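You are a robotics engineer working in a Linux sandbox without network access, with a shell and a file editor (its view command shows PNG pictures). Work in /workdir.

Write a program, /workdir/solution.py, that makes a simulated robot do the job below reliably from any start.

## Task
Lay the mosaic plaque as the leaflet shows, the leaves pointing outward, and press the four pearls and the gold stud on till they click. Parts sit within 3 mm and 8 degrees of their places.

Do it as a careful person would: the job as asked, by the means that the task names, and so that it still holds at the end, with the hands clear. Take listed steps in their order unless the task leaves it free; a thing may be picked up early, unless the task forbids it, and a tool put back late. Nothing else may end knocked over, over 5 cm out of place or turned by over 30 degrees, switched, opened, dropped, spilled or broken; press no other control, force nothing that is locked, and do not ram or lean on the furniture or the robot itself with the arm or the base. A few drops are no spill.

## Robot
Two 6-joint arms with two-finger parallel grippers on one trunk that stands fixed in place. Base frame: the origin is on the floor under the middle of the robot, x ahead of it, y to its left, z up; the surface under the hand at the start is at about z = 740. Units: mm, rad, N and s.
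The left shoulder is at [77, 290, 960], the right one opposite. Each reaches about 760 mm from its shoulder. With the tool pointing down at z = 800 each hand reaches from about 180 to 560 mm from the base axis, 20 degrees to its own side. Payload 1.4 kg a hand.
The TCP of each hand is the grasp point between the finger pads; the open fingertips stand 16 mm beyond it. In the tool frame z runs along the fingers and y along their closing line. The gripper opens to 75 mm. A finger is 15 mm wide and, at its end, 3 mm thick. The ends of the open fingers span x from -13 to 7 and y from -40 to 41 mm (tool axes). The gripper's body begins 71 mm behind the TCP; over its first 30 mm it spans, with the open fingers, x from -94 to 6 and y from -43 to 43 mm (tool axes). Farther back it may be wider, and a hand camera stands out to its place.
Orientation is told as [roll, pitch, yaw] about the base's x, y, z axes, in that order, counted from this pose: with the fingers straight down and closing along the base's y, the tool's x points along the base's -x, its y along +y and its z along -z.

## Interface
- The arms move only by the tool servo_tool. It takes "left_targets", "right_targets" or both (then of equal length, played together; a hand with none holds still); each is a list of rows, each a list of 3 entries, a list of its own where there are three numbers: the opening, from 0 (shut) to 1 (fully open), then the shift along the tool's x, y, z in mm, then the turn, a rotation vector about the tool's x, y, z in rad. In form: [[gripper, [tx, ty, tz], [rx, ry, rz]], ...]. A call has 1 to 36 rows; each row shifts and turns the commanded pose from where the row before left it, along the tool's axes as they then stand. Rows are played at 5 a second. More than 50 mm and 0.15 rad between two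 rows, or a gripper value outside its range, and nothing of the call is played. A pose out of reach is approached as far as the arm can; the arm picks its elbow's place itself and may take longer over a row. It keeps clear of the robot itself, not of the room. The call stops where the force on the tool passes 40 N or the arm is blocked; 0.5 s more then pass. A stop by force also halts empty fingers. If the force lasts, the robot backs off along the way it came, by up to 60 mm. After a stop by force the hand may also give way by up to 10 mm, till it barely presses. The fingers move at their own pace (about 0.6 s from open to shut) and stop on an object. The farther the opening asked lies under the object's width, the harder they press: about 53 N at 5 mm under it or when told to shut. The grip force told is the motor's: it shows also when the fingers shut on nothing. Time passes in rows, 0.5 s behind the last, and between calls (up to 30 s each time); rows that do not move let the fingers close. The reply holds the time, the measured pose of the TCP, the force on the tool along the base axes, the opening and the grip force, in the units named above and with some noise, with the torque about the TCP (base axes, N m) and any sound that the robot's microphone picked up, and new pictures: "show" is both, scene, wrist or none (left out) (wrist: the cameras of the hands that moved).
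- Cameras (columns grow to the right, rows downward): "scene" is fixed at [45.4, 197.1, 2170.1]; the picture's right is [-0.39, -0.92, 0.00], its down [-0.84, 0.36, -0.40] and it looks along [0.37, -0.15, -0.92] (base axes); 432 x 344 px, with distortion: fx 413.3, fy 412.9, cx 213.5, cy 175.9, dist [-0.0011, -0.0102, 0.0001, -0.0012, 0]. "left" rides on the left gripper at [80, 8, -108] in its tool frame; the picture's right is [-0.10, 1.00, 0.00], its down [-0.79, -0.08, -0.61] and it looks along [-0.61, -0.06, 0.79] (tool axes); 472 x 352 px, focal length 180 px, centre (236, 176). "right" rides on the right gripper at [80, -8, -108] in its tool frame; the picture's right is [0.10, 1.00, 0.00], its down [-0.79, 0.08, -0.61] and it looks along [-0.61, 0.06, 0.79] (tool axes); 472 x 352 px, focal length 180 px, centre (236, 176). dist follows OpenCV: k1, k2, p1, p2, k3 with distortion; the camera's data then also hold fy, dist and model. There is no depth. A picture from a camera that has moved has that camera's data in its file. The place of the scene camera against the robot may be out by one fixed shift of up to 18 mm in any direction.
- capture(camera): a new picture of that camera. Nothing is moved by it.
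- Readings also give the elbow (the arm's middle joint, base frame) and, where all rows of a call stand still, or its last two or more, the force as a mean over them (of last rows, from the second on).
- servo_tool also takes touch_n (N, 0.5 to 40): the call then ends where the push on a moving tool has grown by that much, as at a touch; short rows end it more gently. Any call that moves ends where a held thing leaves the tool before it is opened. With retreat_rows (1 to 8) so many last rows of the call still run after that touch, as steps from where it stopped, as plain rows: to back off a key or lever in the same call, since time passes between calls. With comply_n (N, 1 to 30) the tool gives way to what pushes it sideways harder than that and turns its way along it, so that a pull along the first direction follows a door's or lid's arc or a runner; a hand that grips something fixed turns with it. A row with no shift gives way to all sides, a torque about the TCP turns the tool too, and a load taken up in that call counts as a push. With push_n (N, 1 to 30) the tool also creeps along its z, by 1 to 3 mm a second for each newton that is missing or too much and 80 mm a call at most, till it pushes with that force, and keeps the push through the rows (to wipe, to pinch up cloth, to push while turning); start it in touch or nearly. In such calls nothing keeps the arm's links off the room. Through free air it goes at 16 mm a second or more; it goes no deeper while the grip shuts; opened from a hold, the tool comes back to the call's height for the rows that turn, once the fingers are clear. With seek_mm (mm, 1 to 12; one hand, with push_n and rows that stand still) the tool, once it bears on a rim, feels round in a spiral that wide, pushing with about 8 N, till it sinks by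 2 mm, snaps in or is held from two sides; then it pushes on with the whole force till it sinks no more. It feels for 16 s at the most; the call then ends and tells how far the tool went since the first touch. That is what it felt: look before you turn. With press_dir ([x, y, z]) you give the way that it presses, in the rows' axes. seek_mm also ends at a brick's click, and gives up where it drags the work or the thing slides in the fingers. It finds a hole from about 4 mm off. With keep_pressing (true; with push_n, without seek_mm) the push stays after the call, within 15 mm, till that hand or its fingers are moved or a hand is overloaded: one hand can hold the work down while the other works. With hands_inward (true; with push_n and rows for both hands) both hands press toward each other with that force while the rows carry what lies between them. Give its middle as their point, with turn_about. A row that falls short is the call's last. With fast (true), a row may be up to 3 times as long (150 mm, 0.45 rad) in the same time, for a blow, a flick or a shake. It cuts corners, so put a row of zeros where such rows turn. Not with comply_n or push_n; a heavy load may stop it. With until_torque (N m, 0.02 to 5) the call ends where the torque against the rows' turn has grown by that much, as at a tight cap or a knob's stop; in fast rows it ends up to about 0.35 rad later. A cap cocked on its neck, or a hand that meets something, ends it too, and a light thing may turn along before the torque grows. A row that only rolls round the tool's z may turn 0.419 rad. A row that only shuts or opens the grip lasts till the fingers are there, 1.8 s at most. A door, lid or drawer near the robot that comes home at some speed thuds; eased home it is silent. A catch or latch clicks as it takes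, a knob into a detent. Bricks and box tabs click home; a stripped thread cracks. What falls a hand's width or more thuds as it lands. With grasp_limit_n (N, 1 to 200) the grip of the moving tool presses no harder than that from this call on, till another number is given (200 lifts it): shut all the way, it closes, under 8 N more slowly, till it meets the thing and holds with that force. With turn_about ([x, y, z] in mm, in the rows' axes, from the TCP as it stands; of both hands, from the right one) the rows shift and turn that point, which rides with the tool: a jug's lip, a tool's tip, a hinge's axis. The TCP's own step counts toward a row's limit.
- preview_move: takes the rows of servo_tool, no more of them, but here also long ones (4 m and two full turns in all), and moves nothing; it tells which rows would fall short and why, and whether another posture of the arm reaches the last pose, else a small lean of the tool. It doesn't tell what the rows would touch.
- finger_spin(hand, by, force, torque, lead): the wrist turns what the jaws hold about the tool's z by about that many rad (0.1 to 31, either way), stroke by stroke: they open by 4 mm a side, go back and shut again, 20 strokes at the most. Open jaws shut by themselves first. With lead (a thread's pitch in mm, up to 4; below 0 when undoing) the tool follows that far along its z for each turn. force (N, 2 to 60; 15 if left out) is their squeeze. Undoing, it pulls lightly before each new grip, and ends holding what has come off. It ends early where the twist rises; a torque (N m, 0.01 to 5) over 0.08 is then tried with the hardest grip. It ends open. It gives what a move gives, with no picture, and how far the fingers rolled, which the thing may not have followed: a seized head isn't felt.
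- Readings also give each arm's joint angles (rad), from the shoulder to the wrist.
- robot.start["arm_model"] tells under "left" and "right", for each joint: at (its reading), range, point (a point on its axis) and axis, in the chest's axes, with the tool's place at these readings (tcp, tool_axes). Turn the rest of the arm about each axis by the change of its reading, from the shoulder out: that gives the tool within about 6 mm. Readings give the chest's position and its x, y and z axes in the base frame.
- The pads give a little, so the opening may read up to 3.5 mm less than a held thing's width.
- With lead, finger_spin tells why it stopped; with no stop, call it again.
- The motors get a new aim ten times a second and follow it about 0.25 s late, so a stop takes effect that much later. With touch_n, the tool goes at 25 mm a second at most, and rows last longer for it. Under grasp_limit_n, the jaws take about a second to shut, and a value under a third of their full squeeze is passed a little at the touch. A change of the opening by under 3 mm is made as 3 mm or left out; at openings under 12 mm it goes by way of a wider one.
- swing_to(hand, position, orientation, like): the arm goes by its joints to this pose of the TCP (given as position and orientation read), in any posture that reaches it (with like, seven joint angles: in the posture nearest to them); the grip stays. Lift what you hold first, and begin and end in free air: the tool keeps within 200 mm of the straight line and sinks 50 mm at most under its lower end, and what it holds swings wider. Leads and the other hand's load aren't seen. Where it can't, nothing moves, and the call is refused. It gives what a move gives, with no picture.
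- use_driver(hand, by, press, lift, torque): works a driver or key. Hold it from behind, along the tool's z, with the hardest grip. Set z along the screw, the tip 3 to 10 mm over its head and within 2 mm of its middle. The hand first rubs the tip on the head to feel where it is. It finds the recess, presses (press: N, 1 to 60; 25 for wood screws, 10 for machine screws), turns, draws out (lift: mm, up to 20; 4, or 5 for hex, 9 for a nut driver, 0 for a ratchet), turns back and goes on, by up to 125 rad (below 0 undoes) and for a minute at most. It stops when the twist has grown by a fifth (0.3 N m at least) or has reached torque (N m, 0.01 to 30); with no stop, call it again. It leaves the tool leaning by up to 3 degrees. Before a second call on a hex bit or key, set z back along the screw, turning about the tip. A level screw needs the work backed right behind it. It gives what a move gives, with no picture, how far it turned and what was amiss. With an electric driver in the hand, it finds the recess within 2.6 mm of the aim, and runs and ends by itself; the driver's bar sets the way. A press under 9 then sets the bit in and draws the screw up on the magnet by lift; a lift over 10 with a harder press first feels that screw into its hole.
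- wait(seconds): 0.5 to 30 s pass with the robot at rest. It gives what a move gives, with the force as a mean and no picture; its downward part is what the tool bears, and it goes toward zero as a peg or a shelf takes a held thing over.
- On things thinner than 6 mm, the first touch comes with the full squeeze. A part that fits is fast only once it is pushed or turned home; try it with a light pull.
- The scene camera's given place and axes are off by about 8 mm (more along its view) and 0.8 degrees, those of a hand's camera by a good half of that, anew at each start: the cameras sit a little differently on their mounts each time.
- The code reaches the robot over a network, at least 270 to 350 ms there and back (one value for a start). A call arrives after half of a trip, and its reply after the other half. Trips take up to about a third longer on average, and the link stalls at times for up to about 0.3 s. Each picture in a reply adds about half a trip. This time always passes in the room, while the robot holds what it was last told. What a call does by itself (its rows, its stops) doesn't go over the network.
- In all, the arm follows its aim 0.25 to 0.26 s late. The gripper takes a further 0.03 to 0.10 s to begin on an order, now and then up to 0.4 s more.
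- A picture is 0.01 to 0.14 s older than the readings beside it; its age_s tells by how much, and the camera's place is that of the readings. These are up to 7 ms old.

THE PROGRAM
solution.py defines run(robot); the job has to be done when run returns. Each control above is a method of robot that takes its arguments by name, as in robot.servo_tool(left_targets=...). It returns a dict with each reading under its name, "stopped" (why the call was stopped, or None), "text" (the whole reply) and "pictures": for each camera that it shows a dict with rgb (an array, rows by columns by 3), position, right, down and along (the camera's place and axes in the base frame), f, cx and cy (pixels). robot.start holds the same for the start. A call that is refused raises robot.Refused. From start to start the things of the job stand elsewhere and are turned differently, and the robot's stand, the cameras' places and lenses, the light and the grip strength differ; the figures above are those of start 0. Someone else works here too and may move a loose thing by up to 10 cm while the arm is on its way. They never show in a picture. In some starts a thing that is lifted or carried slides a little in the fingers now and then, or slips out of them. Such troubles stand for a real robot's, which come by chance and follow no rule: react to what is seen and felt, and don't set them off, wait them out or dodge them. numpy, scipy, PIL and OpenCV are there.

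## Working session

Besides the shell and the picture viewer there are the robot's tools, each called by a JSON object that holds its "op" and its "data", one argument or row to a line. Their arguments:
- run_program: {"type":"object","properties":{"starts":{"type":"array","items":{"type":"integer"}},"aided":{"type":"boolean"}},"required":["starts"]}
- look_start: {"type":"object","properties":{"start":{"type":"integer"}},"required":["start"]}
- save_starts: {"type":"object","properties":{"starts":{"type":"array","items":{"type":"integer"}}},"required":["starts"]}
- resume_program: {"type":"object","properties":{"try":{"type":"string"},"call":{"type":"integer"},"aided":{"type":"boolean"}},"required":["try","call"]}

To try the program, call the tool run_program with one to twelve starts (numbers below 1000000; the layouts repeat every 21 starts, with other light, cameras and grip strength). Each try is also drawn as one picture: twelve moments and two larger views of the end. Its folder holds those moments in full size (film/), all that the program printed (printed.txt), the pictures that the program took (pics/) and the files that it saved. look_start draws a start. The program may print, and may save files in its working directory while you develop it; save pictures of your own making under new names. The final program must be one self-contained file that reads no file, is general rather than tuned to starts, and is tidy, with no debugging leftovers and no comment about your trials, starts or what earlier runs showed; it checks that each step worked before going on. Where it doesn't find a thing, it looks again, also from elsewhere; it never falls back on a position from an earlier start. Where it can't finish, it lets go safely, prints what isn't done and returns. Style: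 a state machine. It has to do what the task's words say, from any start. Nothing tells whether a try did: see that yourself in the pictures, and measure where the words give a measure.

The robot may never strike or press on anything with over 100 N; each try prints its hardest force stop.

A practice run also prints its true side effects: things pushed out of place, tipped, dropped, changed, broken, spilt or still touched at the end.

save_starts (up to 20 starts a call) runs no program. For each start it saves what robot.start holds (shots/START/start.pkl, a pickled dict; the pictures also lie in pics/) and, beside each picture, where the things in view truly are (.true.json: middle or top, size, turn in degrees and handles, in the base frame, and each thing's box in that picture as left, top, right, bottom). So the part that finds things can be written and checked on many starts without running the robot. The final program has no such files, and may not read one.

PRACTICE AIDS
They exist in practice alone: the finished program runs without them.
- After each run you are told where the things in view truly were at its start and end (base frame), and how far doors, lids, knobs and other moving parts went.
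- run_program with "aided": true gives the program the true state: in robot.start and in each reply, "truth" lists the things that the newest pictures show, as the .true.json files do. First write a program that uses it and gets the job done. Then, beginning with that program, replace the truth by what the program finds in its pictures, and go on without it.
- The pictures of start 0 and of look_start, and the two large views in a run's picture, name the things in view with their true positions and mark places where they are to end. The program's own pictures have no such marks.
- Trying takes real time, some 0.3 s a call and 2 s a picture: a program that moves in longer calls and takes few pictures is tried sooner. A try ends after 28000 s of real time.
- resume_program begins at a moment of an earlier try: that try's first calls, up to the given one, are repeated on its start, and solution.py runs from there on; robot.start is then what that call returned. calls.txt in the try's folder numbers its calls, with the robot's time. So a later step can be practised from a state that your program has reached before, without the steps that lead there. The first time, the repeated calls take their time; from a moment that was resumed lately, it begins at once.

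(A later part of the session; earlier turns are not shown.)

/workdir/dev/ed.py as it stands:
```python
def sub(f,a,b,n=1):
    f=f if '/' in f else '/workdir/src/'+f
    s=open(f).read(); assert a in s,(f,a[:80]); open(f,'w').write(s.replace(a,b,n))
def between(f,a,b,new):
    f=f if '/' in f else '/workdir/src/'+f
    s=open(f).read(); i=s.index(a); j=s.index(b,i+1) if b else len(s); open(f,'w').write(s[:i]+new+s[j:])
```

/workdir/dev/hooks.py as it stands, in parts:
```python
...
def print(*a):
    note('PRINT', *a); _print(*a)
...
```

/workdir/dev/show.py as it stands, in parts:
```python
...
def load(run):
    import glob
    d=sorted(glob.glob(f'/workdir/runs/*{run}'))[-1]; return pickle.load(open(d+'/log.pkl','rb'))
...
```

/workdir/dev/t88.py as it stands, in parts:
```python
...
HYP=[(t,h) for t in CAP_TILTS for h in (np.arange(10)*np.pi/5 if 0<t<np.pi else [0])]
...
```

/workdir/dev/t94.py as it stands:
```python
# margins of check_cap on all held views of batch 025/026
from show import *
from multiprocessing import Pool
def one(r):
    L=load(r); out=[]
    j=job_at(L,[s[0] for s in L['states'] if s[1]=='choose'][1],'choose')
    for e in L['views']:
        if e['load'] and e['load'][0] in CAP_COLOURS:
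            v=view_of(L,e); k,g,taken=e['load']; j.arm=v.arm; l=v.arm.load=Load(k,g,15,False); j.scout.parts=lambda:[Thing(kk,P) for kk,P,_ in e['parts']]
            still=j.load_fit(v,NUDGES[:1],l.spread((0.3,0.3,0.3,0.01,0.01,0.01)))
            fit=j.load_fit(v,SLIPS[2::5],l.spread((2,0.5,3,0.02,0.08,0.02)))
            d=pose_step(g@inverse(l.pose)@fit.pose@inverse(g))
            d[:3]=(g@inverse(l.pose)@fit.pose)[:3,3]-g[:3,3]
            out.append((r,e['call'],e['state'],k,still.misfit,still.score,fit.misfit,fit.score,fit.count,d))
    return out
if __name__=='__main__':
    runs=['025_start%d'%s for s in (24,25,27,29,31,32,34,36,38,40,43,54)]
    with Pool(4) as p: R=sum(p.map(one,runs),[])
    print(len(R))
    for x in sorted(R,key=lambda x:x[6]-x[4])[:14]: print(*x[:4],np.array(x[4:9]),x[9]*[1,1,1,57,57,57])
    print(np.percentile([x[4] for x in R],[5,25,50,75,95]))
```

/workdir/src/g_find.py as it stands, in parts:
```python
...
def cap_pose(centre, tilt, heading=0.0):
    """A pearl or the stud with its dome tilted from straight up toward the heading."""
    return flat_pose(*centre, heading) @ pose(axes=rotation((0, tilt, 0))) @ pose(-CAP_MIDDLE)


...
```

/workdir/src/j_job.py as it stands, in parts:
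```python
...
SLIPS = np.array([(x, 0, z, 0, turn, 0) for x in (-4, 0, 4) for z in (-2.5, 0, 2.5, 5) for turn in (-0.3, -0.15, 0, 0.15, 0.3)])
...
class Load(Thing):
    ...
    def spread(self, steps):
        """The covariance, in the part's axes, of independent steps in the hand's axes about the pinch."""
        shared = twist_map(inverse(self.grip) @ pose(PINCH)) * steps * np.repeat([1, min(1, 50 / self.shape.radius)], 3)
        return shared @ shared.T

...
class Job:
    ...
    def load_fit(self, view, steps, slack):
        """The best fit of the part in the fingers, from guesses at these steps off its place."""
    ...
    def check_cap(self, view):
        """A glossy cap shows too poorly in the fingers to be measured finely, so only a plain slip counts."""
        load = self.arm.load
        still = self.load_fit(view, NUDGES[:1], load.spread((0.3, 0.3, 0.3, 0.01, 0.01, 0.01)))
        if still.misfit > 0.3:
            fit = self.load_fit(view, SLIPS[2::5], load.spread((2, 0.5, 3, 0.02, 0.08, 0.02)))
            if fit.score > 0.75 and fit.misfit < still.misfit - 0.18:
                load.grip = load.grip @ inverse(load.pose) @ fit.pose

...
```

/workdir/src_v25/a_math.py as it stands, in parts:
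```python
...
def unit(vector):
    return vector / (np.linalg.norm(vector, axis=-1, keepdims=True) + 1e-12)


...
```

View /workdir/v/a.png

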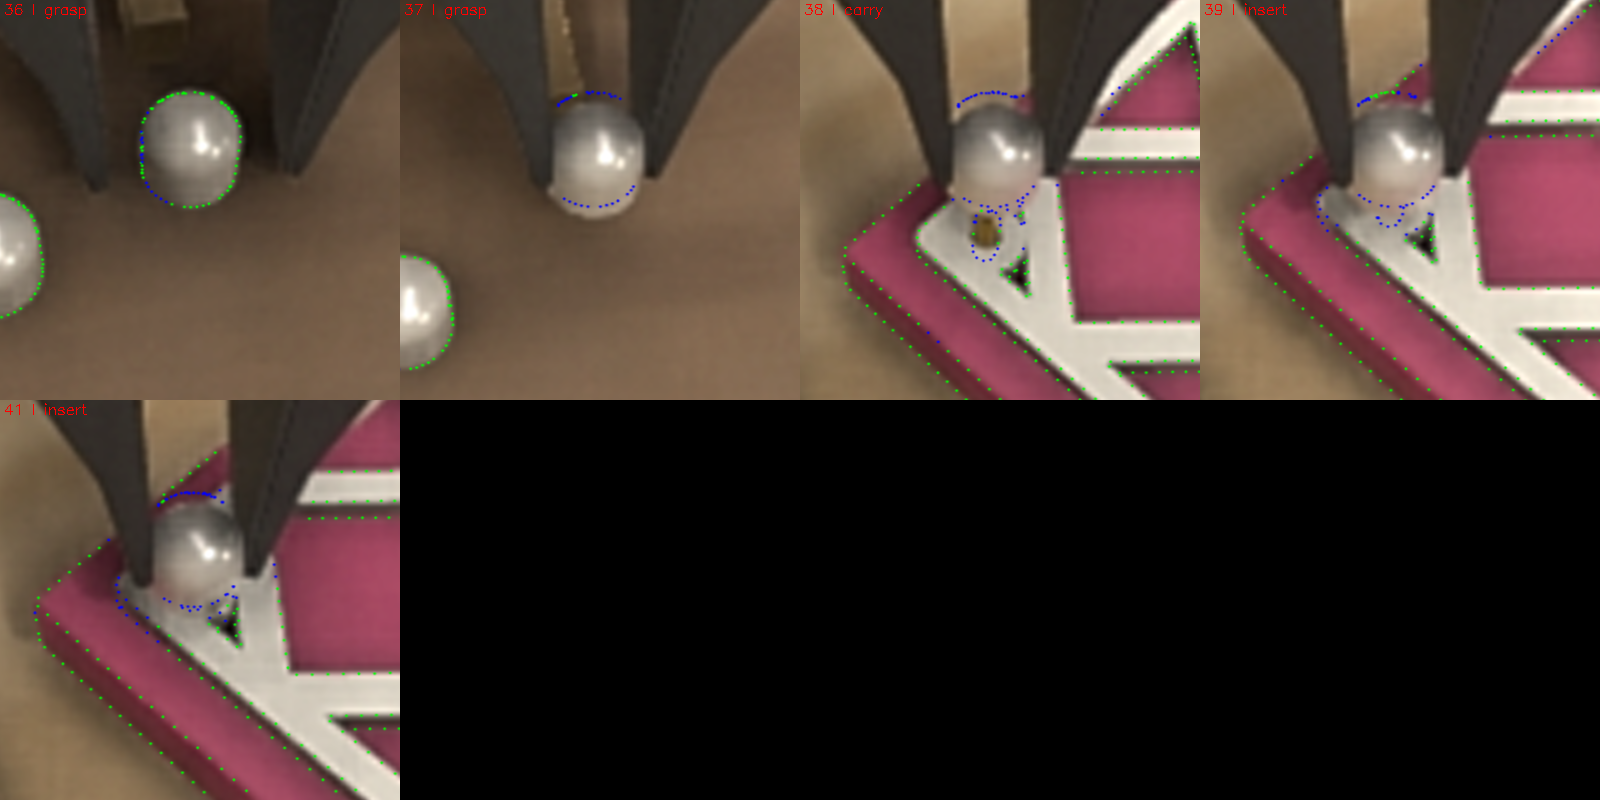

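```bash
cd /workdir/dev && cat > p1.py <<'E'
from ed import *
sub('j_job.py',"fit = self.load_fit(view, SLIPS[2::5], load.spread((2, 0.5, 3, 0.02, 0.08, 0.02)))","fit = self.load_fit(view, SLIPS[22:40:5], load.spread((0.4, 0.3, 3, 0.01, 0.05, 0.01)))")
sub('/workdir/dev/t94.py',"j.load_fit(v,SLIPS[2::5],l.spread((2,0.5,3,0.02,0.08,0.02)))","j.load_fit(v,SLIPS[22:40:5],l.spread((0.4,0.3,3,0.01,0.05,0.01)))")
E
python3 p1.py && python3 -c "
from c2 import *
print(SLIPS[22:40:5])" && python3 t94.py
```

```text
[[ 0.   0.  -2.5  0.   0.   0. ]
 [ 0.   0.   0.   0.   0.   0. ]
 [ 0.   0.   2.5  0.   0.   0. ]
 [ 0.   0.   5.   0.   0.   0. ]]
395
025_start38 38 carry pearl [ 0.55  0.27  0.28  0.73 22.  ] [ 0.27 -0.2   3.28  0.09  0.88 -0.03]
025_start36 245 grasp stud [ 0.3   0.59  0.02  1.   27.  ] [ 0.14  0.04 -0.5   0.04 11.6   0.08]
025_start54 235 grasp stud [ 0.35  0.52  0.1   0.89 24.  ] [-0.01 -0.01 -0.21 -0.05  7.19  0.  ]
025_start36 235 grasp stud [ 0.21  0.71  0.02  1.   50.  ] [-0.71 -0.03 -0.08  0.01 -9.3  -0.05]
025_start54 81 insert pearl [ 0.39  0.56  0.21  0.88 30.  ] [-0.14 -0.33 -1.55  0.05 -0.23 -0.04]
025_start36 255 carry stud [ 0.29  0.66  0.13  0.95 37.  ] [ 0.01 -0.06  0.66 -0.03  5.11  0.  ]
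025_start36 236 set_down stud [ 0.2   0.76  0.04  1.   50.  ] [-0.58  0.03 -0.29 -0.03 -7.    0.04]
025_start54 214 set_down stud [ 0.29  0.7   0.15  0.9  47.  ] [ 0.21  0.14 -2.68 -0.05 -3.89  0.05]
025_start54 80 carry pearl [ 0.38  0.58  0.25  0.81 26.  ] [-0.19 -0.16 -1.48 -0.01 -0.68  0.01]
025_start24 335 carry stud [ 0.3   0.68  0.17  0.9  35.  ] [ 0.14 -0.32  2.07  0.05  4.13  0.01]
025_start27 151 carry pearl [ 0.5   0.48  0.38  0.76 29.  ] [ 0.42 -0.04  0.66  0.03  1.59 -0.03]
025_start27 107 carry pearl [ 0.56  0.38  0.44  0.62 23.  ] [ 0.35 -0.04  0.83  0.03  1.16 -0.01]
025_start54 236 set_down stud [ 0.15  0.86  0.04  1.   27.  ] [ 0.16  0.07  0.58 -0.07 10.16 -0.19]
025_start36 246 set_down stud [ 0.13  0.86  0.03  1.   26.  ] [ 0.23  0.01 -0.78  0.04 10.88  0.06]
[0.08 0.17 0.25 0.32 0.51]
```

```bash
cd /workdir && cat src/e_world.py | head -80; cat dev/t87.py; cat dev/t91.py
```

```text
# ---------------------------------------------------------------------------
# One Kalman filter for the errors of both arms and the poses of all things
# ---------------------------------------------------------------------------

MOUNTS = {"left": step_pose((79.89, 7.85, -108.07, -0.4965, -0.5472, 1.6016)),
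          "right": step_pose((79.85, -7.75, -107.66, -0.533, -0.4836, 1.4153))}
OFFSET, ROOT, MOUNT, FLEX, RIPPLE = (slice(6 * k, 6 * k + 6) for k in range(5))
STRETCH = 30
ARM_SPREAD = np.array([0.05] * 6 + [22, 22, 15, 0.02, 0.02, 1e-6] + [4, 4, 5, 0.008, 0.008, 0.008]
                      + [1e-6, 0.0004, 0.001, 0.005, 0.015, 1e-6] + [0.0008, 0.0008, 0.0012, 0.002, 0.002, 0.002] + [0.07])
USUAL_FLEX = np.array([0, 0.0006, 0.0006, 0.008, 0.025, 0])
# A nearly stretched arm falls short of its readings: the elbow stays more bent, the hand keeps its direction.
FOLDING = np.array([0, -0.49, 1, -0.51, 0, 0])
ELBOWS = np.linspace(-1.12, 1.6, 273)


def stretch_of(elbow):
    return np.exp(np.minimum((-1 - elbow) / 0.115, 1.1))


def gravity_torques(side, joints):
    tool, points, axes = arm_chain(side, joints)
    middles = np.r_[(points[:5] + points[1:6]) / 2, [apply(tool, (-40, 0, -95))]]
    return np.array([9.81e-3 * np.cross(UP, LINK_MASSES[j:] @ (middles[j:] - points[j])) @ axes[j] for j in range(6)])


class Thing:
    """A part whose pose the filter follows."""

    def __init__(self, kind, place, span=None):
        self.kind, self.pose, self.span = kind, place, span
        self.shape = SHAPES[kind]
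        self.placed = self.levelled = False
        self.trust, self.last_view = 1, None

    @property
    def position(self):
        return self.pose[:3, 3]

    @property
    def lying(self):
        return self.kind in CAP_RADII and abs(self.pose[2, 2]) < 0.6


class World:
    """Tells where a hand's camera truly is at given joint readings, and where the things are."""

    def __init__(self):
        size = len(ARM_SPREAD)
        self.spans = {"left": np.arange(size), "right": size + np.arange(size)}
        self.errors = {side: np.zeros(size) for side in self.spans}
        self.covariance = np.diag(np.tile(ARM_SPREAD, 2) ** 2)
        self.last_joints = {side: np.zeros(6) for side in self.spans}
        self.things = []
        for side, errors in self.errors.items():
            errors[FLEX], errors[STRETCH] = USUAL_FLEX, 0.04
            # In the middle of its reach a hand is about where it is read; there the left one defines the filter's frame.
            tool = pose(SHOULDERS[side] + (380, 0, -100), leaning(0, 0))
            rows = self.sensitivity(side, joints_for(side, tool), tool)[:3]
            rows = np.r_[rows, np.eye(2 * size)[self.spans[side][:1]]]
            spread = np.array((0.1, 0.1, 6, 1e-4) if side == "left" else (12, 12, 6, 0.05))
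            self.correct(rows, np.diag(1 / spread ** 2), np.zeros(4))

    def add(self, kind, place, spread):
        thing = Thing(kind, place, len(self.covariance) + np.arange(6))
        self.covariance = np.pad(self.covariance, (0, 6))
        self.things.append(thing)
        self.loosen([thing], spread)
        return thing

    def remove(self, thing):
        self.things.remove(thing)
        self.covariance = np.delete(np.delete(self.covariance, thing.span, 0), thing.span, 1)
        for other in self.things:
            other.span = other.span - 6 * (other.span > thing.span)

    def find(self, kind):
        return next((thing for thing in self.things if thing.kind == kind), None)
from show import *
EP=[('026_start14',(351,-98),178,322),('026_start14',(339,182),108,156),('026_start14',(298,92),129,133),('026_start14',(377,348),95,100),
('026_start22',(296,96),184,202),('026_start22',(296,96),239,271),('026_start22',(296,96),304,345),('026_start22',(307,93),112,162),('026_start22',(410,216),56,104),('026_start22',(273,-47),290,298),
('026_start2',(295,-46),130,140),('026_start9',(366,174),93,99),('025_start36',(299,52),61,75),('025_start29',(298,6),78,107),('025_start29',(304,-148),112,124)]
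D=[];ims=[];lab=[];cache={}
for n,(run,c,a,b) in enumerate(EP):
    L=cache.get(run) or cache.setdefault(run,load(run)); q=np.r_[c,748.]; row=[]
    for e in L['views']:
        if a<=e['call']<=b and not e['load'] and e['state']!='grasp':
            v=view_of(L,e); d=np.linalg.norm(q-v.camera[:3,3])
            if d<270 and v.shows(q+np.c_[circle(11,8),np.zeros(8)]).all():
                B=[p for p in blob_points(v,'pearl',None,None) if np.linalg.norm(v.on_plane(v.project(p),748)-q)<10]
                row.append((e['call'],v,B[0] if B else None,d))
    for r in row: r[1].reply=None
    D.append((q,row)); sel=[row[i] for i in np.unique(np.linspace(0,len(row)-1,9).astype(int))] if row else []
    for k in range(9):
        if k<len(sel): c,v,p,d=sel[k]; ims.append(overlay(v,[],d/48,crop=88,at=q)); lab.append('%d:%d'%(n,c))
        else: ims.append(np.zeros((88,88,3),np.uint8)); lab.append('')
    print(n,len(row),sum(r[2] is None for r in row),end='; ')
pickle.dump([(q,[(c,{k:x for k,x in v.__dict__.items() if k!='arm'},p,d) for c,v,p,d in row]) for q,row in D],open('/tmp/pearls.pkl','wb'))
mont(ims,18,'v/a.png',1,lab)
# stud episodes: same statistics for gloss variants
from show import *
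from t88 import fits,HYP
def P_at(L,c,k='stud'): return [P for e in L['views'] if e['call']==c for kk,P,f in e['parts'] if kk==k][0]
def flip(P): return cap_pose(apply(P,CAP_MIDDLE),np.pi/2,np.arctan2(-P[1,2],-P[0,2]))
def inv(P): return cap_pose(np.r_[apply(P,CAP_MIDDLE)[:2],747.6],np.pi)
A=load('024_start22');B=load('024_start33');C=load('025_start43');E=load('025_start24')
S=[(A,42,44,P_at(A,44)),(A,51,59,P_at(A,58)),(A,63,69,flip(P_at(A,68))),(A,74,97,inv(P_at(A,96))),(A,120,124,P_at(A,124)),(A,129,133,flip(P_at(A,132))),(A,153,188,inv(P_at(A,180))),
(B,52,61,inv(P_at(B,54))),(B,102,135,inv(P_at(B,128))),(B,203,211,inv(P_at(B,210))),(B,216,224,P_at(B,224)),(B,228,230,P_at(B,230)),(B,234,237,P_at(B,237)),
(C,10,220,P_at(C,215)),(E,10,260,P_at(E,240)),(C,256,263,P_at(C,263)),(E,295,297,P_at(E,297)),(E,318,324,P_at(E,324)),(E,329,332,P_at(E,332))]
for n in ('21','28','30'):
    L=load('023_start'+n); e=[e for e in L['views'] if e['state']=='approach' and any(k=='stud' and f for k,P,f in e['parts'])][-1]
    S.append((L,10,e['call'],cap_pose(apply(P_at(L,e['call']),CAP_MIDDLE),0)))
for arg in sys.argv[1:]:
    g,a,b=eval(arg); Sh=SHAPES['stud']; Sh.gloss=g; hue=unit(np.array(CAP_COLOURS['stud'])**1.5); Sh.emphasis=(a*np.eye(3)-(a-b)*np.outer(hue,hue)).astype(np.float32)
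    R=[]
    for L,c0,c1,P in S:
        r=[]; t=Thing('stud',P)
        for e in L['views']:
            if c0<=e['call']<=c1 and not e['load'] and e['state']!='grasp' and len(r)<8:
                v=view_of(L,e)
                if distance_to(v,t)>260 or share_shown(v,t)<.9: continue
                pts=[p for p in blob_points(v,'stud',None,None) if np.linalg.norm(np.cross(middle_of(t)-v.camera[:3,3],unit(p-v.camera[:3,3])))<9]
                if not pts: continue
                first,F=fits(v,pts[0],'stud')
                r.append((e['call'],0,first.score,[f.score for f in F],[f.misfit for f in F],[hole_support(v,f.pose) for f in F],[f.pose for f in F],v.camera[:3,3]))
        R.append((r,P[:3,2]))
    pickle.dump(R,open('/tmp/stud_%s.pkl'%arg,'wb'))
```

```bash
cd /workdir/dev && cat > p1.py <<'E'
from ed import *
sub('j_job.py',"if fit.score > 0.75 and fit.misfit < still.misfit - 0.18:","if fit.score > 0.7 and fit.misfit < still.misfit - 0.2:")
E
python3 p1.py; cat t88.py; cat t89.py; python3 t92.py; cat ../src/i_plan.py
```

```text
from show import *
D=pickle.load(open('/tmp/pearls.pkl','rb'))
def mk(d):
    v=View.__new__(View); v.__dict__.update(d); return v
HYP=[(t,h) for t in CAP_TILTS for h in (np.arange(10)*np.pi/5 if 0<t<np.pi else [0])]
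def fits(v,p,kind='pearl'):
    def ff(g): return fit_pose([(v,SHAPES[kind])],g,cap_slack(v,g,np.diag(np.square([4,4,4,.25,.25,.01]))),COARSE[1:])
    first=ff(cap_pose(p,0)); c=apply(first.pose,CAP_MIDDLE-1.1*UP) if first.score>.45 else p
    return first,[ff(cap_pose(c,t,h)@pose(1.1*UP)) for t,h in HYP]
def variant(g,a,b):
    S=SHAPES['pearl']; S.gloss=g; hue=unit(np.array(CAP_COLOURS['pearl'])**1.5); S.emphasis=(a*np.eye(3)-(a-b)*np.outer(hue,hue)).astype(np.float32)
    R=[]
    for n,(q,row) in enumerate(D):
        r=[]
        for c,d,p,dist in row[:16]:
            if p is None: continue
            v=mk(d); first,F=fits(v,p)
            r.append((c,dist,first.score,[f.score for f in F],[f.misfit for f in F],[hole_support(v,f.pose) for f in F],[f.pose for f in F],v.camera[:3,3]))
        R.append(r)
    return R
if __name__=='__main__':
    for a in sys.argv[1:]:
        t0=time.time(); pickle.dump(variant(*eval(a)),open('/tmp/var_%s.pkl'%a,'wb')); print(a,time.time()-t0)
from show import *
UPR={2,6,10,11,12,14}
ref=None
for a in sys.argv[1:]:
    R=pickle.load(open('/tmp/var_%s.pkl'%a,'rb')); out=[]; S=[];ok=[];F=[];E=[];ok3=[]
    if ref is None: ref=[np.argmin(np.sum([np.array(x[4])-.25*np.array(x[5]) for x in r],0)) for r in R]; ref[:]=[0 if n in UPR else k for n,k in enumerate(ref)]; axes=[np.mean([x[6][k][:3,2] for x in r],0) for r,k in zip(R,ref)]; print([int(k) for k in ref])
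    for n,r in enumerate(R):
        Dd=np.array([np.array(x[4])-.25*np.array(x[5]) for x in r]); Dd[:,0]-=.03
        best=Dd.argmin(1); good=[r[i][6][k][:3,2]@unit(axes[n])>.85 for i,k in enumerate(best)]
        S+=[(r[i][3][k],n in UPR) for i,k in enumerate(best)]; ok+=[(g,n in UPR) for g in good]; F+=[x[2] for x in r]
        for i in range(len(r)-2):
            k=Dd[i:i+3].sum(0).argmin(); ok3.append((r[i+2][6][k][:3,2]@unit(axes[n])>.85,n in UPR))
        out.append('%d:%d'%(n,Dd.sum(0).argmin()))
    S=np.array(S);ok=np.array(ok);ok3=np.array(ok3)
    print(a,'first',np.percentile(F,[5,25,50]),'score up',np.percentile(S[S[:,1]>0,0],[5,25,50]),'lying',np.percentile(S[S[:,1]==0,0],[5,25,50]),'right up %.2f lying %.2f; by3 %.2f %.2f'%(ok[ok[:,1],0].mean(),ok[~ok[:,1],0].mean(),ok3[ok3[:,1],0].mean(),ok3[~ok3[:,1],0].mean()),' '.join(out))
stud_0,1.5,.6 0.25 0 0°x1:0.80 0°x3:1.00 90°x1:0.86 90°x3:0.83 120°x1:0.95 120°x3:1.00 180°x1:0.97 180°x3:1.00 score [0.87 0.97 1.  ] first [0.57 0.77]
stud_0,1.5,.6 0.25 0.03 0°x1:0.93 0°x3:1.00 90°x1:0.86 90°x3:0.83 120°x1:0.95 120°x3:1.00 180°x1:0.93 180°x3:1.00 score [0.87 0.97 1.  ] first [0.57 0.77]
stud_0.3,2,.6 0.25 0 0°x1:0.80 0°x3:1.00 90°x1:0.80 90°x3:0.83 120°x1:1.00 120°x3:1.00 180°x1:0.97 180°x3:1.00 score [0.91 0.98 1.  ] first [0.55 0.8 ]
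stud_0.3,2,.6 0.25 0.03 0°x1:0.97 0°x3:1.00 90°x1:0.77 90°x3:0.83 120°x1:1.00 120°x3:1.00 180°x1:0.97 180°x3:1.00 score [0.91 0.98 1.  ] first [0.55 0.8 ]
stud_0.65,1.2,.6 0.25 0 0°x1:0.76 0°x3:0.97 90°x1:0.82 90°x3:0.83 120°x1:1.00 120°x3:1.00 180°x1:0.97 180°x3:1.00 score [0.91 0.98 1.  ] first [0.55 0.78]
stud_0.65,1.2,.6 0.25 0.03 0°x1:0.93 0°x3:0.98 90°x1:0.82 90°x3:0.83 120°x1:1.00 120°x3:1.00 180°x1:0.93 180°x3:1.00 score [0.91 0.98 1.  ] first [0.55 0.78]
stud_0.65,2,.8 0.25 0 0°x1:0.77 0°x3:0.95 90°x1:0.86 90°x3:0.83 120°x1:1.00 120°x3:1.00 180°x1:0.97 180°x3:1.00 score [0.92 0.98 1.  ] first [0.57 0.81]
stud_0.65,2,.8 0.25 0.03 0°x1:0.93 0°x3:1.00 90°x1:0.86 90°x3:0.83 120°x1:1.00 120°x3:1.00 180°x1:0.93 180°x3:1.00 score [0.92 0.98 1.  ] first [0.57 0.81]
pearl0,1.5,.6 0.25 0 0°x1:0.86 0°x3:0.85 90°x1:0.48 90°x3:0.49 120°x1:0.62 120°x3:0.64 score [0.56 0.69 0.78] first [0.29 0.45]
pearl0,1.5,.6 0.25 0.03 0°x1:0.86 0°x3:0.87 90°x1:0.47 90°x3:0.49 120°x1:0.62 120°x3:0.64 score [0.56 0.69 0.78] first [0.29 0.45]
pearl0.65,2,.8 0.25 0 0°x1:0.97 0°x3:1.00 90°x1:0.64 90°x3:0.83 120°x1:0.72 120°x3:0.70 score [0.7  0.82 0.9 ] first [0.47 0.62]
pearl0.65,2,.8 0.25 0.03 0°x1:1.00 0°x3:1.00 90°x1:0.57 90°x3:0.81 120°x1:0.72 120°x3:0.70 score [0.7  0.82 0.9 ] first [0.47 0.62]
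pearl0.65,3,.8 0.25 0 0°x1:0.90 0°x3:1.00 90°x1:0.60 90°x3:0.87 120°x1:0.80 120°x3:0.73 score [0.73 0.84 0.92] first [0.54 0.65]
pearl0.65,3,.8 0.25 0.03 0°x1:1.00 0°x3:1.00 90°x1:0.54 90°x3:0.85 120°x1:0.77 120°x3:0.72 score [0.73 0.84 0.92] first [0.54 0.65]


# ---------------------------------------------------------------------------
# Choosing grasps, and places on the table where a part can be grasped anew
# ---------------------------------------------------------------------------

TIP_LENGTH, TIP_HALF_WIDTH = 4.0, 5.4
LEANS = np.radians([-32, -24, -12, 0, 8, 16, 23, 29, 34, 38, 41])
STEEP_LEANS = np.radians([44, 47, 50, 57, 64])
GRASP_ROOM = 14.0
CAMERA_HULL = 23 * unit(np.array([(0, 0, -1.0), (1, 0, -1), (-1, 0, -1), (0, 1, -1), (0, -1, -1)]))
BODY_HULL = np.array([(-110, y, -58) for y in (-45, -15, 15, 45)])
REGRASP_COST, FETCH_COST, EASY = 4.0, 45.0, 5.0
RANDOM = np.random.default_rng(0)
SPOTS = np.array([(x, y) for x in (300, 350, 400) for y in range(-300, 301, 50)], float)


def pinch(lean, heading, floor, point=(0, 0)):
    """The hand's pose that pinches above the point, with the fingers' lowest corner at the floor."""
    depth = TIP_LENGTH * np.cos(lean) + TIP_HALF_WIDTH * abs(np.sin(lean))
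    return pose((*point, floor + depth), leaning(lean, heading)) @ pose(-PINCH)


class Grasps:
    """Hand poses in a part's axes, each with its width and with how far the part is from sitting square in the jaws."""

    def __init__(self, entries):
        self.hands, self.widths, self.skews, self.costs = (np.array(column) for column in zip(*entries))


def knob_skew(kind, heading):
    """By how much a tile's knob has to turn to sit square in jaws with this heading."""
    first, period = {"pegged": (heading, 1), "daisy": (np.pi / 8, np.pi / 4),
                     "clover": (np.pi / 4, np.pi / 2), "leaf": (0, np.pi)}[kind]
    return wrap(heading - first, period)


def grasps_for(kind):
    if kind == "lattice":
        return Grasps((pinch(lean, heading, -3, -back * CELL_STEP * np.sqrt(2) * np.array([np.cos(heading), np.sin(heading)])),
                       2 * np.sqrt(2) * CELL_STEP - CELL_SIDE, 0, 2 * back)
                      for lean in LEANS[3:] for heading in HEADINGS[4::8] for back in (0, 1))
    if kind in TILE_COLOURS:
        return Grasps((pinch(lean, heading, PLATE_HEIGHT + 3), 2 * np.abs(KNOBS[kind] @ (-np.sin(heading), np.cos(heading))).max(),
                       abs(knob_skew(kind, heading)), 3 * abs(knob_skew(kind, heading)) + (lean < 0))
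                      for lean in np.r_[LEANS[2:], STEEP_LEANS] for heading in HEADINGS)
    # Caps are taken across their round wall, but not so that the camera looks straight down on a glaring foot.
    width = 2 * CAP_RADII[kind]
    standing = [(pinch(lean, 0, floor), width, 0, cost)
                for floor, cost in ((3.5, 0), (6.5, 1.5)) for lean in np.r_[LEANS[3:], STEEP_LEANS[:3]]]
    tipped = [(pose(6 * UP, leaning(lean, 0)) @ pose(-PINCH - back * UP), width, 1, back / 3)
              for back in (1, 3) for lean in np.radians(np.r_[56:135:6, 182:345:6])]
    return Grasps(standing + tipped)


GRASPS = {kind: grasps_for(kind) for kind in SHAPES if kind != "base"}


def spins(place, angles):
    return np.array([place @ flat_pose(0, 0, 0, angle) for angle in angles])


def like_poses(kind, place):
    """The poses of a loose part from which its grasps are counted."""
    if kind not in CAP_COLOURS:
        return place[None]
    return spins(place, np.arctan2(-place[2, 1], -place[2, 0]) + HEADINGS)


def rest_poses(kind, spot):
    """The poses in which a part can come to rest on a spot of the table."""
    if kind in TILE_COLOURS:
        return list(spins(pose((*spot, TABLE)), HEADINGS[::2]))
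    return [cap_pose((*spot, TABLE + (CAP_RADII[kind] if 0 < tilt < np.pi else CAP_HEIGHT / 2)), tilt, heading)
            for tilt in CAP_TILTS for heading in (HEADINGS[::2] if 0 < tilt < np.pi else [0])]


def settling(kind, places):
    """For parts let go in these poses: which of the rest poses each takes, and how near it comes to toppling (1 if it does)."""
    tilts = np.arccos(np.clip(places[..., 2, 2], -1, 1))
    if kind in TILE_COLOURS:
        yaws = np.arctan2(places[..., 1, 0] - places[..., 0, 1], places[..., 0, 0] + places[..., 1, 1])
        return np.round(yaws / HEADINGS[2]).astype(int) % 16, tilts / 0.55
    headings = np.round(np.arctan2(places[..., 1, 2], places[..., 0, 2]) / HEADINGS[2]).astype(int) % 16
    rests = np.choose(np.searchsorted(CAP_BRINKS, tilts), (0, 1 + headings, 17 + headings, 33))
    return rests, np.interp(tilts, np.sort(np.r_[CAP_TILTS, CAP_BRINKS]), (0, 1, 0, 1, 0, 1, 0))


def hand_points(arm, hands, opening):
    """Points on the fingertips, on the gripper's body and under the camera, for one hand pose or many."""
    rings = finger_rings(opening)
    local = np.r_[rings[:, :3].reshape(-1, 3), rings[:, :2].mean(1).reshape(-1, 3), BODY_HULL, [arm.mount[:3, 3]]]
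    points = apply_each(hands, local)
    return np.concatenate([points[..., :-1, :], points[..., -1:, :] + CAMERA_HULL], -2)


def blindness(kind, hands):
    """The cost of leaning so far over a seat that the laid tiles hide the held one from the camera."""
    return 40 * np.clip(hands[..., 2, 2] + 0.85, 0, None) * (kind in TILE_COLOURS)


class Planner:
    """Finds the cheapest way to get a part of one kind onto one of its open seats."""

    def __init__(self, arms, scout, kind, seats):
        self.arms, self.scout, self.kind = list(arms), scout, kind
        self.grasps = GRASPS[kind]
        self.heights = self.blurred_heights()
        self.seats = [seat for seat in seats for _ in seat.turns]
        self.turns = np.concatenate([seat.turns for seat in seats])
        self.goals = np.concatenate([spins(seat.pose, seat.turns) for seat in seats])
        self.delays = np.array([seat.delay for seat in self.seats])
        # For each arm and grasp: the least cost from there on.
        self.onward = (self.strains(self.goals) + self.delays[:, None]).min(1)
        self.onward += 30 * self.grasps.skews + blindness(kind, self.grasps.hands)
        self.direct = kind != "lattice"
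        self.stations = self.station_strains = self.rest_values = None

    def blurred_heights(self, without=None):
        return cv2.dilate(self.scout.heights(without), np.ones((3, 3), np.uint8))

    def strain(self, arm, hands, heights):
        """How awkward each hand pose is for the arm; infinite where it is out of reach."""
        costs = np.full(hands.shape[:-2], np.inf)
        usable = (hands[..., 2, 2] < -0.62) & (np.abs(hands[..., 2, 1]) < 0.5)
        hands = hands[usable]
        room = arm.room(hands)
        outward = unit(hands[:, :2, 3] - SHOULDERS[arm.side][:2])
        swing = np.arctan2(np.sum(outward * hands[:, :2, 1], 1), -np.sum(outward * hands[:, :2, 0], 1))
        points = hand_points(arm, hands, self.grasps.widths.min() + GRASP_ROOM)
        squeeze = np.clip(1 - (points[..., 2] - heights[ground_cells(points)]).min(-1), 0, None)
        squeeze += 6 * np.clip(TABLE + 1.5 - points[..., 2].min(-1), 0, None)
        cramp = (np.clip(0.3 - room, 0, None) / 0.18) ** 2 + (np.clip(0.16 - room, 0, None) / 0.05) ** 2
        lean = np.arccos(np.minimum(-hands[:, 2, 2], 1))
        cost = (lean / 0.55) ** 4 + (hands[:, 2, 1] / 0.25) ** 2 + 2 * squeeze + cramp + (swing / 2) ** 2
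        costs[usable] = np.where(room > 0.02, cost, np.inf)
        return costs

    def strains(self, places, heights=None):
        """The strain for each arm, place and grasp."""
        hands = places[:, None] @ self.grasps.hands
        return np.array([self.strain(arm, hands, self.heights if heights is None else heights) for arm in self.arms])

    def add_stations(self):
        """Also allow for putting the part down on the way, once or more, to grasp it anew."""
        self.direct = False
        free = cv2.distanceTransform((self.heights <= TABLE).astype(np.uint8), cv2.DIST_L2, 3) * GROUND_STEP
        crowding = np.clip(55 - free[ground_cells(SPOTS)], 0, None) / 10
        radii = np.array([np.linalg.norm(SPOTS - SHOULDERS[arm.side][:2], axis=1) for arm in self.arms])
        chosen = np.argsort(crowding + np.abs(radii - 400).max(0) / 60 + 100 * (crowding > 2.8))[:5]
        self.stations = np.array([[pinch(lean, heading, TABLE + 5, spot) for lean in LEANS for heading in HEADINGS[::2]]
                                  for spot in SPOTS[chosen]])
        self.station_strains = np.array([self.strain(arm, self.stations, self.heights) for arm in self.arms])
        self.station_strains += REGRASP_COST + (crowding + 20 * (crowding > 2.8))[chosen, None]
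        picks = np.array([[self.strains(like_poses(self.kind, place)).min(1) for place in rest_poses(self.kind, spot)]
                          for spot in SPOTS[chosen]])
        grips = np.linalg.inv(self.grasps.hands)
        for _ in range(4):
            self.rest_values = (picks + self.grasps.costs + self.onward).min((2, 3))
            self.onward = np.minimum(self.onward, self.station_costs(grips).min((1, 2)))

    def station_costs(self, grips):
        """The cost of going on by way of a station, for each arm, spot, hand pose and grip."""
        rests, risks = settling(self.kind, self.stations[0, :, None] @ grips)
        return self.station_strains[..., None] + self.rest_values[:, rests] + 1.6 * risks + 12 * risks ** 6

    def pick(self, things, whim):
        """The cost and the part to take next, with the arm, the hand's pose in the part's axes and the grasp's width.

        things maps each part to a cost of its own. With a whim above 0 the costs are blurred by that much, so that
        a failed grasp is not simply repeated.
        """
        plans = []
        for thing, extra in things.items():
            ways = [(thing.pose, self.onward[:, None])]
            if self.kind in CAP_COLOURS:
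                # A tipped cap that is too far off for a proper grasp is fetched as if it stood.
                ways.append((cap_pose(middle_of(thing), 0), FETCH_COST + 30 * self.grasps.skews))
            for place, onward in ways:
                places = like_poses(self.kind, place)
                costs = self.strains(places, self.blurred_heights(thing)) + self.grasps.costs + onward
                index = np.unravel_index(np.argmin(costs + whim * RANDOM.random(costs.shape)), costs.shape)
                arm, spin, grasp = index
                plans.append((costs[index] + extra, costs[index], thing, self.arms[arm],
                              inverse(thing.pose) @ places[spin] @ self.grasps.hands[grasp], self.grasps.widths[grasp]))
        best = min(plans, key=lambda plan: plan[0])
        if self.direct and (best[1] > 2 * EASY or things[best[2]] > min(things.values()) + EASY):
            self.add_stations()
            return self.pick(things, whim)
        return best[1:]

    def put(self, arm, anew):
        """The cost and the best goal for the part in hand: a seat and a turn on it, or else a hand pose on the table."""
        costs = self.strain(arm, self.goals @ inverse(arm.load.grip), self.heights) + self.delays
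        costs += 30 * arm.load.askew + blindness(self.kind, inverse(arm.load.grip)) + 100 * anew
        best = int(np.argmin(costs))
        if self.direct and costs[best] > 1.5 * EASY:
            self.add_stations()
        if self.stations is not None:
            detours = self.station_costs(arm.load.grip[None])[self.arms.index(arm), ..., 0]
            if detours.min() < costs[best]:
                return detours.min(), None, self.stations[np.unravel_index(np.argmin(detours), detours.shape)]
        return costs[best], self.seats[best], self.turns[best]
```

```bash
cd /workdir/dev && python3 t88.py 0.65,2.5,.8 && python3 t91.py 0.65,2.5,.8 && cat > t95.py <<'E'
from show import *
from t88 import HYP
AX=np.array([cap_pose((0,0,0),t,h)[:3,2] for t,h in HYP])
ref=[5, 8, 0, 10, 9, 7, 0, 9, 19, 1, 0, 0, 0, 14, 0]
R0=pickle.load(open('/tmp/var_0.65,3,.8.pkl','rb')); axes=[unit(np.mean([x[6][k][:3,2] for x in r],0)) for r,k in zip(R0,ref)]
sets={'pearl':list(zip(pickle.load(open('/tmp/var_0.65,2.5,.8.pkl','rb')),axes)),'stud':pickle.load(open('/tmp/stud_0.65,2.5,.8.pkl','rb'))}
rng=np.random.default_rng(0)
for name,R in sets.items():
  for bias in (0.03,0.06):
   for margin,least,most in ((0,1,1),(0,2,2),(0,3,3),(0,4,4),(0.1,1,4),(0.1,2,4),(0.2,1,4),(0.2,2,4),(0.2,2,6)):
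    res={}
    for r,axis in R:
        if len(r)<3: continue
        Dd=np.array([np.array(x[4])-.25*np.array(x[5]) for x in r]); Dd=np.minimum(Dd-Dd.min(1,keepdims=True),.25); t=30*round(np.degrees(np.arccos(axis[2].clip(-1,1)))/30)
        ok=[]
        for _ in range(60):
            d=bias*(np.arange(22)>0)
            for n,i in enumerate(rng.permutation(len(r))[:most],1):
                d=d+Dd[i]; k=np.argmin(d)
                if n>=least and d[AX@AX[k]<.75].min()-d[k]>margin: break
            ok.append((r[i][6][k][:3,2]@axis>.8,n))
        res.setdefault(t,[]).append(np.mean(ok,0))
    print(name,bias,margin,least,most,' '.join('%d°(%d):%.2f/%.1f'%(k,len(v),*np.mean(v,0)) for k,v in sorted(res.items())))
E
python3 t95.py
```

```text
0.65,2.5,.8 44.480135917663574
pearl 0.03 0 1 1 0°(4):1.00/1.0 90°(7):0.55/1.0 120°(2):0.78/1.0
pearl 0.03 0 2 2 0°(4):1.00/2.0 90°(7):0.69/2.0 120°(2):0.72/2.0
pearl 0.03 0 3 3 0°(4):1.00/3.0 90°(7):0.77/3.0 120°(2):0.76/3.0
pearl 0.03 0 4 4 0°(4):1.00/3.5 90°(7):0.80/3.7 120°(2):0.78/4.0
pearl 0.03 0.1 1 4 0°(4):1.00/1.8 90°(7):0.77/2.7 120°(2):0.83/1.9
pearl 0.03 0.1 2 4 0°(4):1.00/2.1 90°(7):0.80/2.8 120°(2):0.78/2.5
pearl 0.03 0.2 1 4 0°(4):1.00/2.8 90°(7):0.80/3.2 120°(2):0.81/2.0
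pearl 0.03 0.2 2 4 0°(4):1.00/2.8 90°(7):0.82/3.3 120°(2):0.82/2.7
pearl 0.03 0.2 2 6 0°(4):1.00/2.8 90°(7):0.85/3.9 120°(2):0.78/3.4
pearl 0.06 0 1 1 0°(4):1.00/1.0 90°(7):0.41/1.0 120°(2):0.79/1.0
pearl 0.06 0 2 2 0°(4):1.00/2.0 90°(7):0.65/2.0 120°(2):0.71/2.0
pearl 0.06 0 3 3 0°(4):1.00/3.0 90°(7):0.74/3.0 120°(2):0.78/3.0
pearl 0.06 0 4 4 0°(4):1.00/3.5 90°(7):0.77/3.7 120°(2):0.78/4.0
pearl 0.06 0.1 1 4 0°(4):1.00/1.5 90°(7):0.77/2.8 120°(2):0.79/2.0
pearl 0.06 0.1 2 4 0°(4):1.00/2.0 90°(7):0.76/2.8 120°(2):0.77/2.6
pearl 0.06 0.2 1 4 0°(4):1.00/2.5 90°(7):0.79/3.4 120°(2):0.82/2.8
pearl 0.06 0.2 2 4 0°(4):1.00/2.5 90°(7):0.77/3.4 120°(2):0.78/2.8
pearl 0.06 0.2 2 6 0°(4):1.00/2.5 90°(7):0.82/4.1 120°(2):0.86/3.3
stud 0.03 0 1 1 0°(4):0.89/1.0 90°(5):0.91/1.0 120°(4):1.00/1.0 180°(5):0.98/1.0
stud 0.03 0 2 2 0°(4):0.96/2.0 90°(5):0.97/2.0 120°(4):1.00/2.0 180°(5):0.99/2.0
stud 0.03 0 3 3 0°(4):1.00/3.0 90°(5):1.00/3.0 120°(4):1.00/3.0 180°(5):1.00/3.0
stud 0.03 0 4 4 0°(4):1.00/3.8 90°(5):1.00/3.4 120°(4):1.00/4.0 180°(5):1.00/3.8
stud 0.03 0.1 1 4 0°(4):1.00/2.4 90°(5):1.00/1.7 120°(4):1.00/1.2 180°(5):0.96/1.1
stud 0.03 0.1 2 4 0°(4):1.00/2.5 90°(5):1.00/2.2 120°(4):1.00/2.0 180°(5):1.00/2.1
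stud 0.03 0.2 1 4 0°(4):1.00/3.3 90°(5):1.00/2.2 120°(4):1.00/1.5 180°(5):1.00/2.0
stud 0.03 0.2 2 4 0°(4):1.00/3.2 90°(5):1.00/2.6 120°(4):1.00/2.0 180°(5):1.00/2.1
stud 0.03 0.2 2 6 0°(4):1.00/3.5 90°(5):1.00/2.6 120°(4):1.00/2.0 180°(5):1.00/2.1
stud 0.06 0 1 1 0°(4):0.96/1.0 90°(5):0.81/1.0 120°(4):1.00/1.0 180°(5):0.97/1.0
stud 0.06 0 2 2 0°(4):1.00/2.0 90°(5):0.94/2.0 120°(4):1.00/2.0 180°(5):0.98/2.0
stud 0.06 0 3 3 0°(4):1.00/3.0 90°(5):1.00/3.0 120°(4):1.00/3.0 180°(5):1.00/3.0
stud 0.06 0 4 4 0°(4):1.00/3.8 90°(5):1.00/3.4 120°(4):1.00/4.0 180°(5):1.00/3.8
stud 0.06 0.1 1 4 0°(4):1.00/2.0 90°(5):1.00/1.7 120°(4):1.00/1.2 180°(5):0.98/1.3
stud 0.06 0.1 2 4 0°(4):1.00/2.4 90°(5):1.00/2.2 120°(4):1.00/2.0 180°(5):1.00/2.0
stud 0.06 0.2 1 4 0°(4):1.00/3.0 90°(5):1.00/2.6 120°(4):1.00/2.0 180°(5):1.00/2.1
stud 0.06 0.2 2 4 0°(4):1.00/3.0 90°(5):1.00/2.6 120°(4):1.00/2.0 180°(5):1.00/2.1
stud 0.06 0.2 2 6 0°(4):1.00/3.2 90°(5):1.00/2.7 120°(4):1.00/2.0 180°(5):1.00/2.1
```

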